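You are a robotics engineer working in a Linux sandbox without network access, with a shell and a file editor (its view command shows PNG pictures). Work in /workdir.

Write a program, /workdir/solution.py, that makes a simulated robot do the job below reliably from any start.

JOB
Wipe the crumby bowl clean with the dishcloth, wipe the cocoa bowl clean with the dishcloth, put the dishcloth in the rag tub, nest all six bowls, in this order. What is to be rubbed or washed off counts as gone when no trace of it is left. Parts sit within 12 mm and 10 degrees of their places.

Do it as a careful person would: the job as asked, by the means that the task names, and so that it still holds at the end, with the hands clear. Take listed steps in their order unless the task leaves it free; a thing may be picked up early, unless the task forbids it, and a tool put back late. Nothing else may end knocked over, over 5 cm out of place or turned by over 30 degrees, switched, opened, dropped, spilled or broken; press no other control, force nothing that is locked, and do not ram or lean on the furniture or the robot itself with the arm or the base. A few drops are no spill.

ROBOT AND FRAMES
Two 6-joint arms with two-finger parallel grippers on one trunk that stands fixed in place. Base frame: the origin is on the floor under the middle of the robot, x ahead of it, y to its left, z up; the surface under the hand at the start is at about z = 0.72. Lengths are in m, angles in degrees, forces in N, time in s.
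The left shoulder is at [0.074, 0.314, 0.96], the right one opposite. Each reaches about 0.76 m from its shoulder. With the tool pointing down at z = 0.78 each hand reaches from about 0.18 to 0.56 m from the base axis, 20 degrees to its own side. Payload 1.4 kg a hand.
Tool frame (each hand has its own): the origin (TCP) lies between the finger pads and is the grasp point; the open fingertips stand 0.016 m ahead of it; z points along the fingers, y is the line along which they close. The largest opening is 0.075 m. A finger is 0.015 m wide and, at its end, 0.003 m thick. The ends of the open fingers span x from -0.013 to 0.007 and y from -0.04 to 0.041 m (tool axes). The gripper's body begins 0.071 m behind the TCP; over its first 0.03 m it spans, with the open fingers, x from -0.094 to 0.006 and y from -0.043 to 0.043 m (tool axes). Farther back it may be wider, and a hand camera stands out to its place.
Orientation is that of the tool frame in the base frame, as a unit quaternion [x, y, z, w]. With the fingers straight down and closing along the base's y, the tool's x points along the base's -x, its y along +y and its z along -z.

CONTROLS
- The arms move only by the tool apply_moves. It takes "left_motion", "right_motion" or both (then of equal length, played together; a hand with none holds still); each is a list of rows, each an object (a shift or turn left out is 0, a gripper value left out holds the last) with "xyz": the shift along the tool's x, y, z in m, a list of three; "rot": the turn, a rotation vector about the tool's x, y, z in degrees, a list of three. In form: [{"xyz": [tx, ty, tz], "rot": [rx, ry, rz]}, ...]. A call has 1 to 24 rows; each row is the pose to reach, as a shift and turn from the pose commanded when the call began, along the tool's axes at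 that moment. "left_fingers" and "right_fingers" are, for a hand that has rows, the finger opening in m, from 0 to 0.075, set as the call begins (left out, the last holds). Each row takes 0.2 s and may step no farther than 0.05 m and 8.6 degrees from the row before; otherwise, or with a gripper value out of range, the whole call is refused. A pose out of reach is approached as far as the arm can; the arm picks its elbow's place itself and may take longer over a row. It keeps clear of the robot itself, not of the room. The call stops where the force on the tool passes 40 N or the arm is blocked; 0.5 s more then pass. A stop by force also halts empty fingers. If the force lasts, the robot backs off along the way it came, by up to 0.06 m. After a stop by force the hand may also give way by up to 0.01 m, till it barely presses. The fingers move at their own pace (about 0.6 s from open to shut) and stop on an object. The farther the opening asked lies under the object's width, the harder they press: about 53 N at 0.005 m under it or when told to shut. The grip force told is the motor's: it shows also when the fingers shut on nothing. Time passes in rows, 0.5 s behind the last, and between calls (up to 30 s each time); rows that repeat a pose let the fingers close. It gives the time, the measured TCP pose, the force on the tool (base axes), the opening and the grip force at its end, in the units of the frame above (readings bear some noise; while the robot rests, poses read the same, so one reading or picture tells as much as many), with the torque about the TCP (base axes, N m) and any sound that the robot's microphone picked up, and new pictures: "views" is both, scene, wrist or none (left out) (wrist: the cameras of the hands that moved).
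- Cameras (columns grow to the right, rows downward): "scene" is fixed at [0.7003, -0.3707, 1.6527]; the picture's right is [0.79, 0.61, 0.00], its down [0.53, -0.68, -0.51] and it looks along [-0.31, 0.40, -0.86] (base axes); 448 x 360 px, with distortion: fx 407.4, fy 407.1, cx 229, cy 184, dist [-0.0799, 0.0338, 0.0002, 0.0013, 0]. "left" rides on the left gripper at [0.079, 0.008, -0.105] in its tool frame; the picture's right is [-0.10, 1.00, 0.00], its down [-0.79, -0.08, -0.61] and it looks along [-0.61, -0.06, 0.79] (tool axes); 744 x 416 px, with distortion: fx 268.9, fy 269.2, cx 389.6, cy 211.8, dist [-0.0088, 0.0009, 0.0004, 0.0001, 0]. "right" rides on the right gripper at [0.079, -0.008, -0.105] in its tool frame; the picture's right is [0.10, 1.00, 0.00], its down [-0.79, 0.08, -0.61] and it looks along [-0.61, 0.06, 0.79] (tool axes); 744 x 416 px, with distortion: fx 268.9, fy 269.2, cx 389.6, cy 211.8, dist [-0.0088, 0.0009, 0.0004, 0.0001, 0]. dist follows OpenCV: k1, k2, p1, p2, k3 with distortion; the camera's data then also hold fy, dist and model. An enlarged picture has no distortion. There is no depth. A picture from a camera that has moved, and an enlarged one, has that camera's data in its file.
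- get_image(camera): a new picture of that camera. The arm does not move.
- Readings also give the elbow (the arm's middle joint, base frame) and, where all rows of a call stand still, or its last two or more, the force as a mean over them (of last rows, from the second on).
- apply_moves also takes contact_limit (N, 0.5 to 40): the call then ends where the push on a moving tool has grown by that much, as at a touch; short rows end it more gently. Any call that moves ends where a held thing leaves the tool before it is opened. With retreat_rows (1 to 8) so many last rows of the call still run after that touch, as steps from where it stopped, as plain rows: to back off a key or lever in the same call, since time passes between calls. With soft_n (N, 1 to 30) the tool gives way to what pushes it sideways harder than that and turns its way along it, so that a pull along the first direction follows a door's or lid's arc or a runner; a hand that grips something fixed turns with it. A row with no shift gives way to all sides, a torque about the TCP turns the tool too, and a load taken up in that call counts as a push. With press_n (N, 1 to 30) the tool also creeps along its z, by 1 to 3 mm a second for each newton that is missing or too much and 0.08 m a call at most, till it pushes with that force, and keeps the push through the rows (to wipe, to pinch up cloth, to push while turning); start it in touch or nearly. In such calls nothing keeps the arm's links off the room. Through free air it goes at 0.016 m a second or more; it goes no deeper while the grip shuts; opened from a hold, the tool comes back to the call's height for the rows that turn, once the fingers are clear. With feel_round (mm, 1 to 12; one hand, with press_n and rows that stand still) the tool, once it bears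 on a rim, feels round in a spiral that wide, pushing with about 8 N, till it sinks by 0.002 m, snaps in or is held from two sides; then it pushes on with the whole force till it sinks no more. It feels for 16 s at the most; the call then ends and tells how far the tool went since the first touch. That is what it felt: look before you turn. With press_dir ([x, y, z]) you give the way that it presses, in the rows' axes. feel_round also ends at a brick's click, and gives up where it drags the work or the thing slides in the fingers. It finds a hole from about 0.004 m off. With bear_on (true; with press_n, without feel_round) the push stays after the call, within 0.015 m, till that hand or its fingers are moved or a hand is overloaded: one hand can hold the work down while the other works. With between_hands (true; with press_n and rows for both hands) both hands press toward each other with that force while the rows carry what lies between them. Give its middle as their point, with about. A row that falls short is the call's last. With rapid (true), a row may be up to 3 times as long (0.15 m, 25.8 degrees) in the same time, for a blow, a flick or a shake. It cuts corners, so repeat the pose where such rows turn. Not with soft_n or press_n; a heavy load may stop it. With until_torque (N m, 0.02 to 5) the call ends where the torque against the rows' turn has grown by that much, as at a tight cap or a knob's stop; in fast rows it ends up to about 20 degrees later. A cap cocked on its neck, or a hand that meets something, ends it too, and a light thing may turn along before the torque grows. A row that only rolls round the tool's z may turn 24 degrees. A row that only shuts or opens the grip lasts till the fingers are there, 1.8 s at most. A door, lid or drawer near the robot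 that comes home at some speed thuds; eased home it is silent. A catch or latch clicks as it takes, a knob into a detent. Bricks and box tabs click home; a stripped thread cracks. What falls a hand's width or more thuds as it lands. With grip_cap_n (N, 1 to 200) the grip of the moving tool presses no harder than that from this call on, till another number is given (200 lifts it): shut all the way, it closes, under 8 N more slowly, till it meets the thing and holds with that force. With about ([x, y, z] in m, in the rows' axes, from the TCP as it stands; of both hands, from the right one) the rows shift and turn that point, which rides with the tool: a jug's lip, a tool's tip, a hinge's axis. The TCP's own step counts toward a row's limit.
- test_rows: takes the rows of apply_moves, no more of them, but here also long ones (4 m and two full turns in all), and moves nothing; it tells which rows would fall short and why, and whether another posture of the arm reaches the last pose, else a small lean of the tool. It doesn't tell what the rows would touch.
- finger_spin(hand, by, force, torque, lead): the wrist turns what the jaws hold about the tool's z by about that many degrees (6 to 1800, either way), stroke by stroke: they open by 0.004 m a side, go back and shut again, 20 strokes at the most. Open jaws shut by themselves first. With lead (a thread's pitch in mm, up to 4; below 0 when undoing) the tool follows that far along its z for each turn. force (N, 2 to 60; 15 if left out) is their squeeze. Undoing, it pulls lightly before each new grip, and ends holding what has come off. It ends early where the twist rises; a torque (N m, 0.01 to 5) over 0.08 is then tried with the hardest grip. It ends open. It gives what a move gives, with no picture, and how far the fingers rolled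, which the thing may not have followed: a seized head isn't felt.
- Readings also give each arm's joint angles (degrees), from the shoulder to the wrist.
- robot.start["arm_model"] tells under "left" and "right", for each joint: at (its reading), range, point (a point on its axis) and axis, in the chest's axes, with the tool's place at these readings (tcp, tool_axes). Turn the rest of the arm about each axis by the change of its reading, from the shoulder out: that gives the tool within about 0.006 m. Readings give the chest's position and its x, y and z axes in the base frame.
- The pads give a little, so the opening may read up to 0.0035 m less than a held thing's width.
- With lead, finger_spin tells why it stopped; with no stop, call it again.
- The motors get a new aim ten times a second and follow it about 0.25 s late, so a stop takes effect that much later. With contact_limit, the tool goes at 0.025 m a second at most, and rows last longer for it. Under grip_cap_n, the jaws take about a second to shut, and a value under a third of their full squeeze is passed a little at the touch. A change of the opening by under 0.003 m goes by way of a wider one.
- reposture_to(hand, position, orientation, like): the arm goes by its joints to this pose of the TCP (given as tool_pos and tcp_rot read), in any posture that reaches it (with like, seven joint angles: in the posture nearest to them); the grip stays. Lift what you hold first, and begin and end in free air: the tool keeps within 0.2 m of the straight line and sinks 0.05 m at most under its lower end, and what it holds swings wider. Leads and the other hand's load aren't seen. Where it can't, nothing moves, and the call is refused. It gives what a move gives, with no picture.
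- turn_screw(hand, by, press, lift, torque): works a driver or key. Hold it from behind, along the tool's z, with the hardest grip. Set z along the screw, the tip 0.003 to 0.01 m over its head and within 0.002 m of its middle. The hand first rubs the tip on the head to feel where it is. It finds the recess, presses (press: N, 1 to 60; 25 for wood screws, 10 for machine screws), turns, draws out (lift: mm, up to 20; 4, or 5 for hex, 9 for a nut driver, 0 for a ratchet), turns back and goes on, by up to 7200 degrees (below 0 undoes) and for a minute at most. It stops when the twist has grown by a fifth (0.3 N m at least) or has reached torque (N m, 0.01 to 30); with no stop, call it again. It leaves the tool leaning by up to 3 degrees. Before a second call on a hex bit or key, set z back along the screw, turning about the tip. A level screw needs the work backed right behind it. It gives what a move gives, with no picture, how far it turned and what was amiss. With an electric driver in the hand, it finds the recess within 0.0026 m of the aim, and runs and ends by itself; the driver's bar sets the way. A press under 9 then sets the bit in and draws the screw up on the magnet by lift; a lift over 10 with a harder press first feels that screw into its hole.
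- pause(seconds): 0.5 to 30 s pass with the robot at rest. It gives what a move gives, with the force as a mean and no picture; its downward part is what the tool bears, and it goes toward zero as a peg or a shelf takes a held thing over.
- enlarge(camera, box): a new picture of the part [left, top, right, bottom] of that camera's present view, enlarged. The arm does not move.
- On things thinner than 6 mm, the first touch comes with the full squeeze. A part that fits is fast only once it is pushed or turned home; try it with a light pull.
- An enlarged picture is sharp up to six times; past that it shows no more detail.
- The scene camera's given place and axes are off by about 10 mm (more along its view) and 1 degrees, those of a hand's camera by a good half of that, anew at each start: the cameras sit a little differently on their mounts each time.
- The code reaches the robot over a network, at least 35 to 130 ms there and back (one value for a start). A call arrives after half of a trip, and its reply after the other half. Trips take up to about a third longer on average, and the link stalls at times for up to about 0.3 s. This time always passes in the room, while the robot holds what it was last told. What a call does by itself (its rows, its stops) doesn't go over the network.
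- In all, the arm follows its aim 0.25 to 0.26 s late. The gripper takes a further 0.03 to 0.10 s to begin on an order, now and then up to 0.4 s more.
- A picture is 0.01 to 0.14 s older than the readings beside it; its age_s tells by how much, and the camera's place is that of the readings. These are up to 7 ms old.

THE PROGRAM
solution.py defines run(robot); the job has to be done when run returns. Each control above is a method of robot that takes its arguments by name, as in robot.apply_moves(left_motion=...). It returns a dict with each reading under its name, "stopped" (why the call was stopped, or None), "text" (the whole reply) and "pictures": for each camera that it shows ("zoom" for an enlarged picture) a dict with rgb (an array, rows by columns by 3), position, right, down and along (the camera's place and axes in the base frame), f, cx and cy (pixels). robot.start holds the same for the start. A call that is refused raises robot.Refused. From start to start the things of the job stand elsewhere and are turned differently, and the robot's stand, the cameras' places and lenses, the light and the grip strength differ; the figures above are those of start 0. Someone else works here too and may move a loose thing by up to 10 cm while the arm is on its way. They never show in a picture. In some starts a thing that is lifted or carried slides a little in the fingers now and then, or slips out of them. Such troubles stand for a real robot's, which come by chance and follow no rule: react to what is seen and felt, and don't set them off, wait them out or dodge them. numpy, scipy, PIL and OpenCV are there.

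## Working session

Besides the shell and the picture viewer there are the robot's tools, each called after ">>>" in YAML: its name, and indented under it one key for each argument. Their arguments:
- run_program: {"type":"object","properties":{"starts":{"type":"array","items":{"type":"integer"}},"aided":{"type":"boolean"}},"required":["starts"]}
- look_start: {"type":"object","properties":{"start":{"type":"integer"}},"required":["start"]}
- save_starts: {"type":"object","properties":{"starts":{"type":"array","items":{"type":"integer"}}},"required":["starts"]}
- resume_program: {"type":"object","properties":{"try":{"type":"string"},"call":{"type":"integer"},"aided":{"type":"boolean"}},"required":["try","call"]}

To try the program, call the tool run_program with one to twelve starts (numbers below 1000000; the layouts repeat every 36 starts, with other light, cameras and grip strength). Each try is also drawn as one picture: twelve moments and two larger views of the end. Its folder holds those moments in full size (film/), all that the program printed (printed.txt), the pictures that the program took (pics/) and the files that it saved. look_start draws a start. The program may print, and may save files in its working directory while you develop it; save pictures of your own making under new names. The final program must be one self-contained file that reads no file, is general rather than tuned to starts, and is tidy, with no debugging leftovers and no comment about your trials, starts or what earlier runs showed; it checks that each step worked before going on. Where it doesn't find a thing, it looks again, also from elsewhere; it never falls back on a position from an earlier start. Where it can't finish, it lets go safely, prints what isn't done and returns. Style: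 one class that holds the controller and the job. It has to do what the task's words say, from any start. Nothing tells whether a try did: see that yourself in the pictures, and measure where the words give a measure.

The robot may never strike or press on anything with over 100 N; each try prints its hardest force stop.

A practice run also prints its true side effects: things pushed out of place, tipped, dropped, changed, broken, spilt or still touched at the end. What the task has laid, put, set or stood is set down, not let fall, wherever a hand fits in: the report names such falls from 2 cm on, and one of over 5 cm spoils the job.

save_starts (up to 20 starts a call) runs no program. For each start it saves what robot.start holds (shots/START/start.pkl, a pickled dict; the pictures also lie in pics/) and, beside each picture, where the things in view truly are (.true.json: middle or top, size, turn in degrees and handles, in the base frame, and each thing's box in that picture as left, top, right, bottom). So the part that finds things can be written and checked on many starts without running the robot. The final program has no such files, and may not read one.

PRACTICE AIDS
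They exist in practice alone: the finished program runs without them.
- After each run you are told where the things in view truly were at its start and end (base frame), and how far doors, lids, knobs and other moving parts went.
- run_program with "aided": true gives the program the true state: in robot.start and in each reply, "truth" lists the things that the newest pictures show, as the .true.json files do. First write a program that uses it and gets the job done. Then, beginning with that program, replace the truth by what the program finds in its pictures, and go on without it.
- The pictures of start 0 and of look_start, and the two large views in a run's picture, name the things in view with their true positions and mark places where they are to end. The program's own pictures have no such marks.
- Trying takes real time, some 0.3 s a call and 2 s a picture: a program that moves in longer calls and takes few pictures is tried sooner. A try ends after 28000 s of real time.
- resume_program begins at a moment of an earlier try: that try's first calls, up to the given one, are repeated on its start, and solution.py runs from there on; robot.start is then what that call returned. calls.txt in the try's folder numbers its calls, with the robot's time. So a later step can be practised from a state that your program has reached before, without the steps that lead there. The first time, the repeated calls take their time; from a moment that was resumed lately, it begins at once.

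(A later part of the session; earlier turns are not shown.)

View /workdir/dev/a.png

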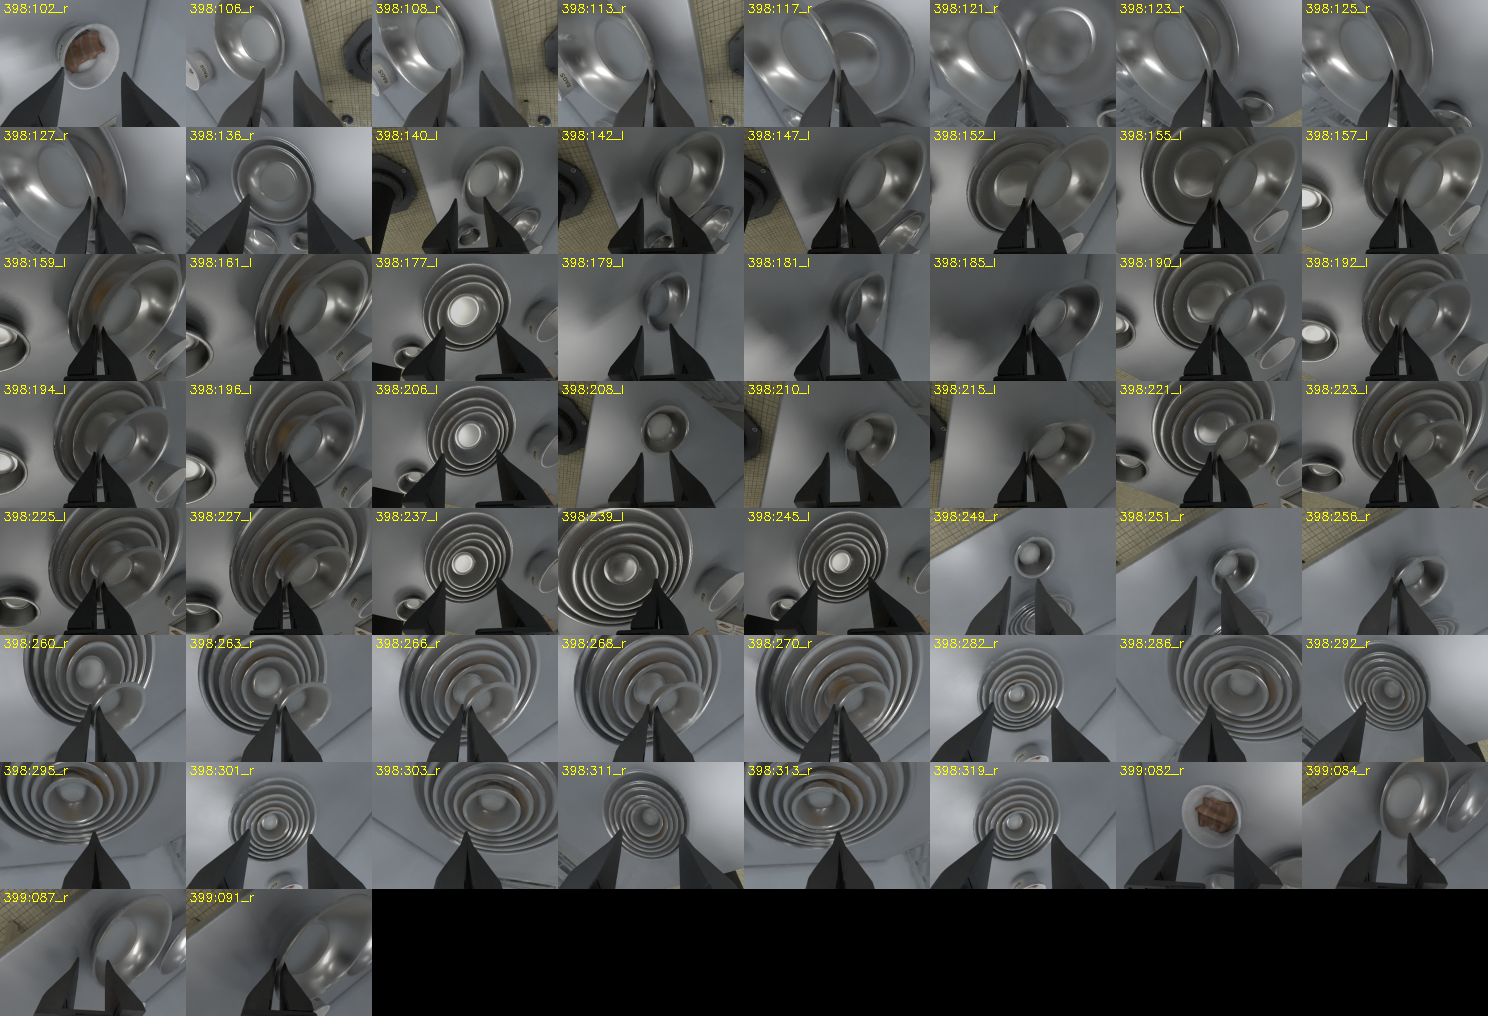

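```bash
cd /workdir; python - <<'E'
import glob,cv2,numpy as np
def tile(f,w=124):
    im=cv2.imread(f); im=(255*(im/255)**.7).astype(np.uint8)[0:330,150:630]; im=cv2.resize(im,(w,int(w*330/480)),interpolation=cv2.INTER_AREA); cv2.putText(im,f.split('/')[1][-3:]+':'+f.split('/')[-1][:5],(3,12),0,.35,(0,255,255)); return im
def pics(r,a,b): return [f for f in sorted(glob.glob(f'runs/{r}/pics/*.png')) if a<=int(f.split('/')[-1][:3])<=b and 'zoom' not in f]
T=[tile(f) for f in pics('050_start373',30,999)]; T+= [T[0]*0]*(-len(T)%12)
rows=[np.hstack(T[i:i+12]) for i in range(0,len(T),12)]
rows.append(np.hstack([tile(f,496)[:250] for f in pics('052_start399',84,91)]))
cv2.imwrite('dev/a.png',np.vstack(rows))
E
```

```text
(no output)
```

View /workdir/dev/a.png

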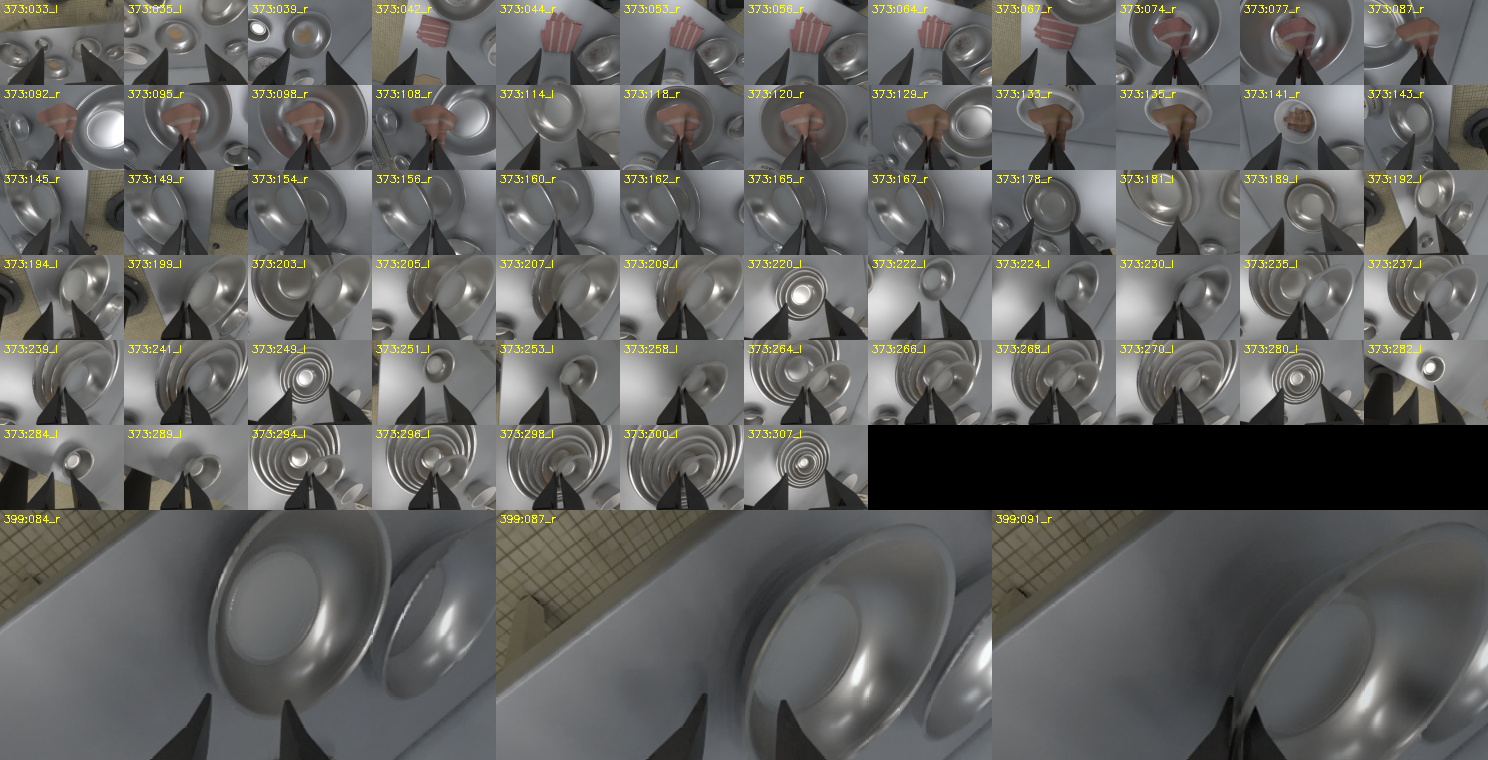

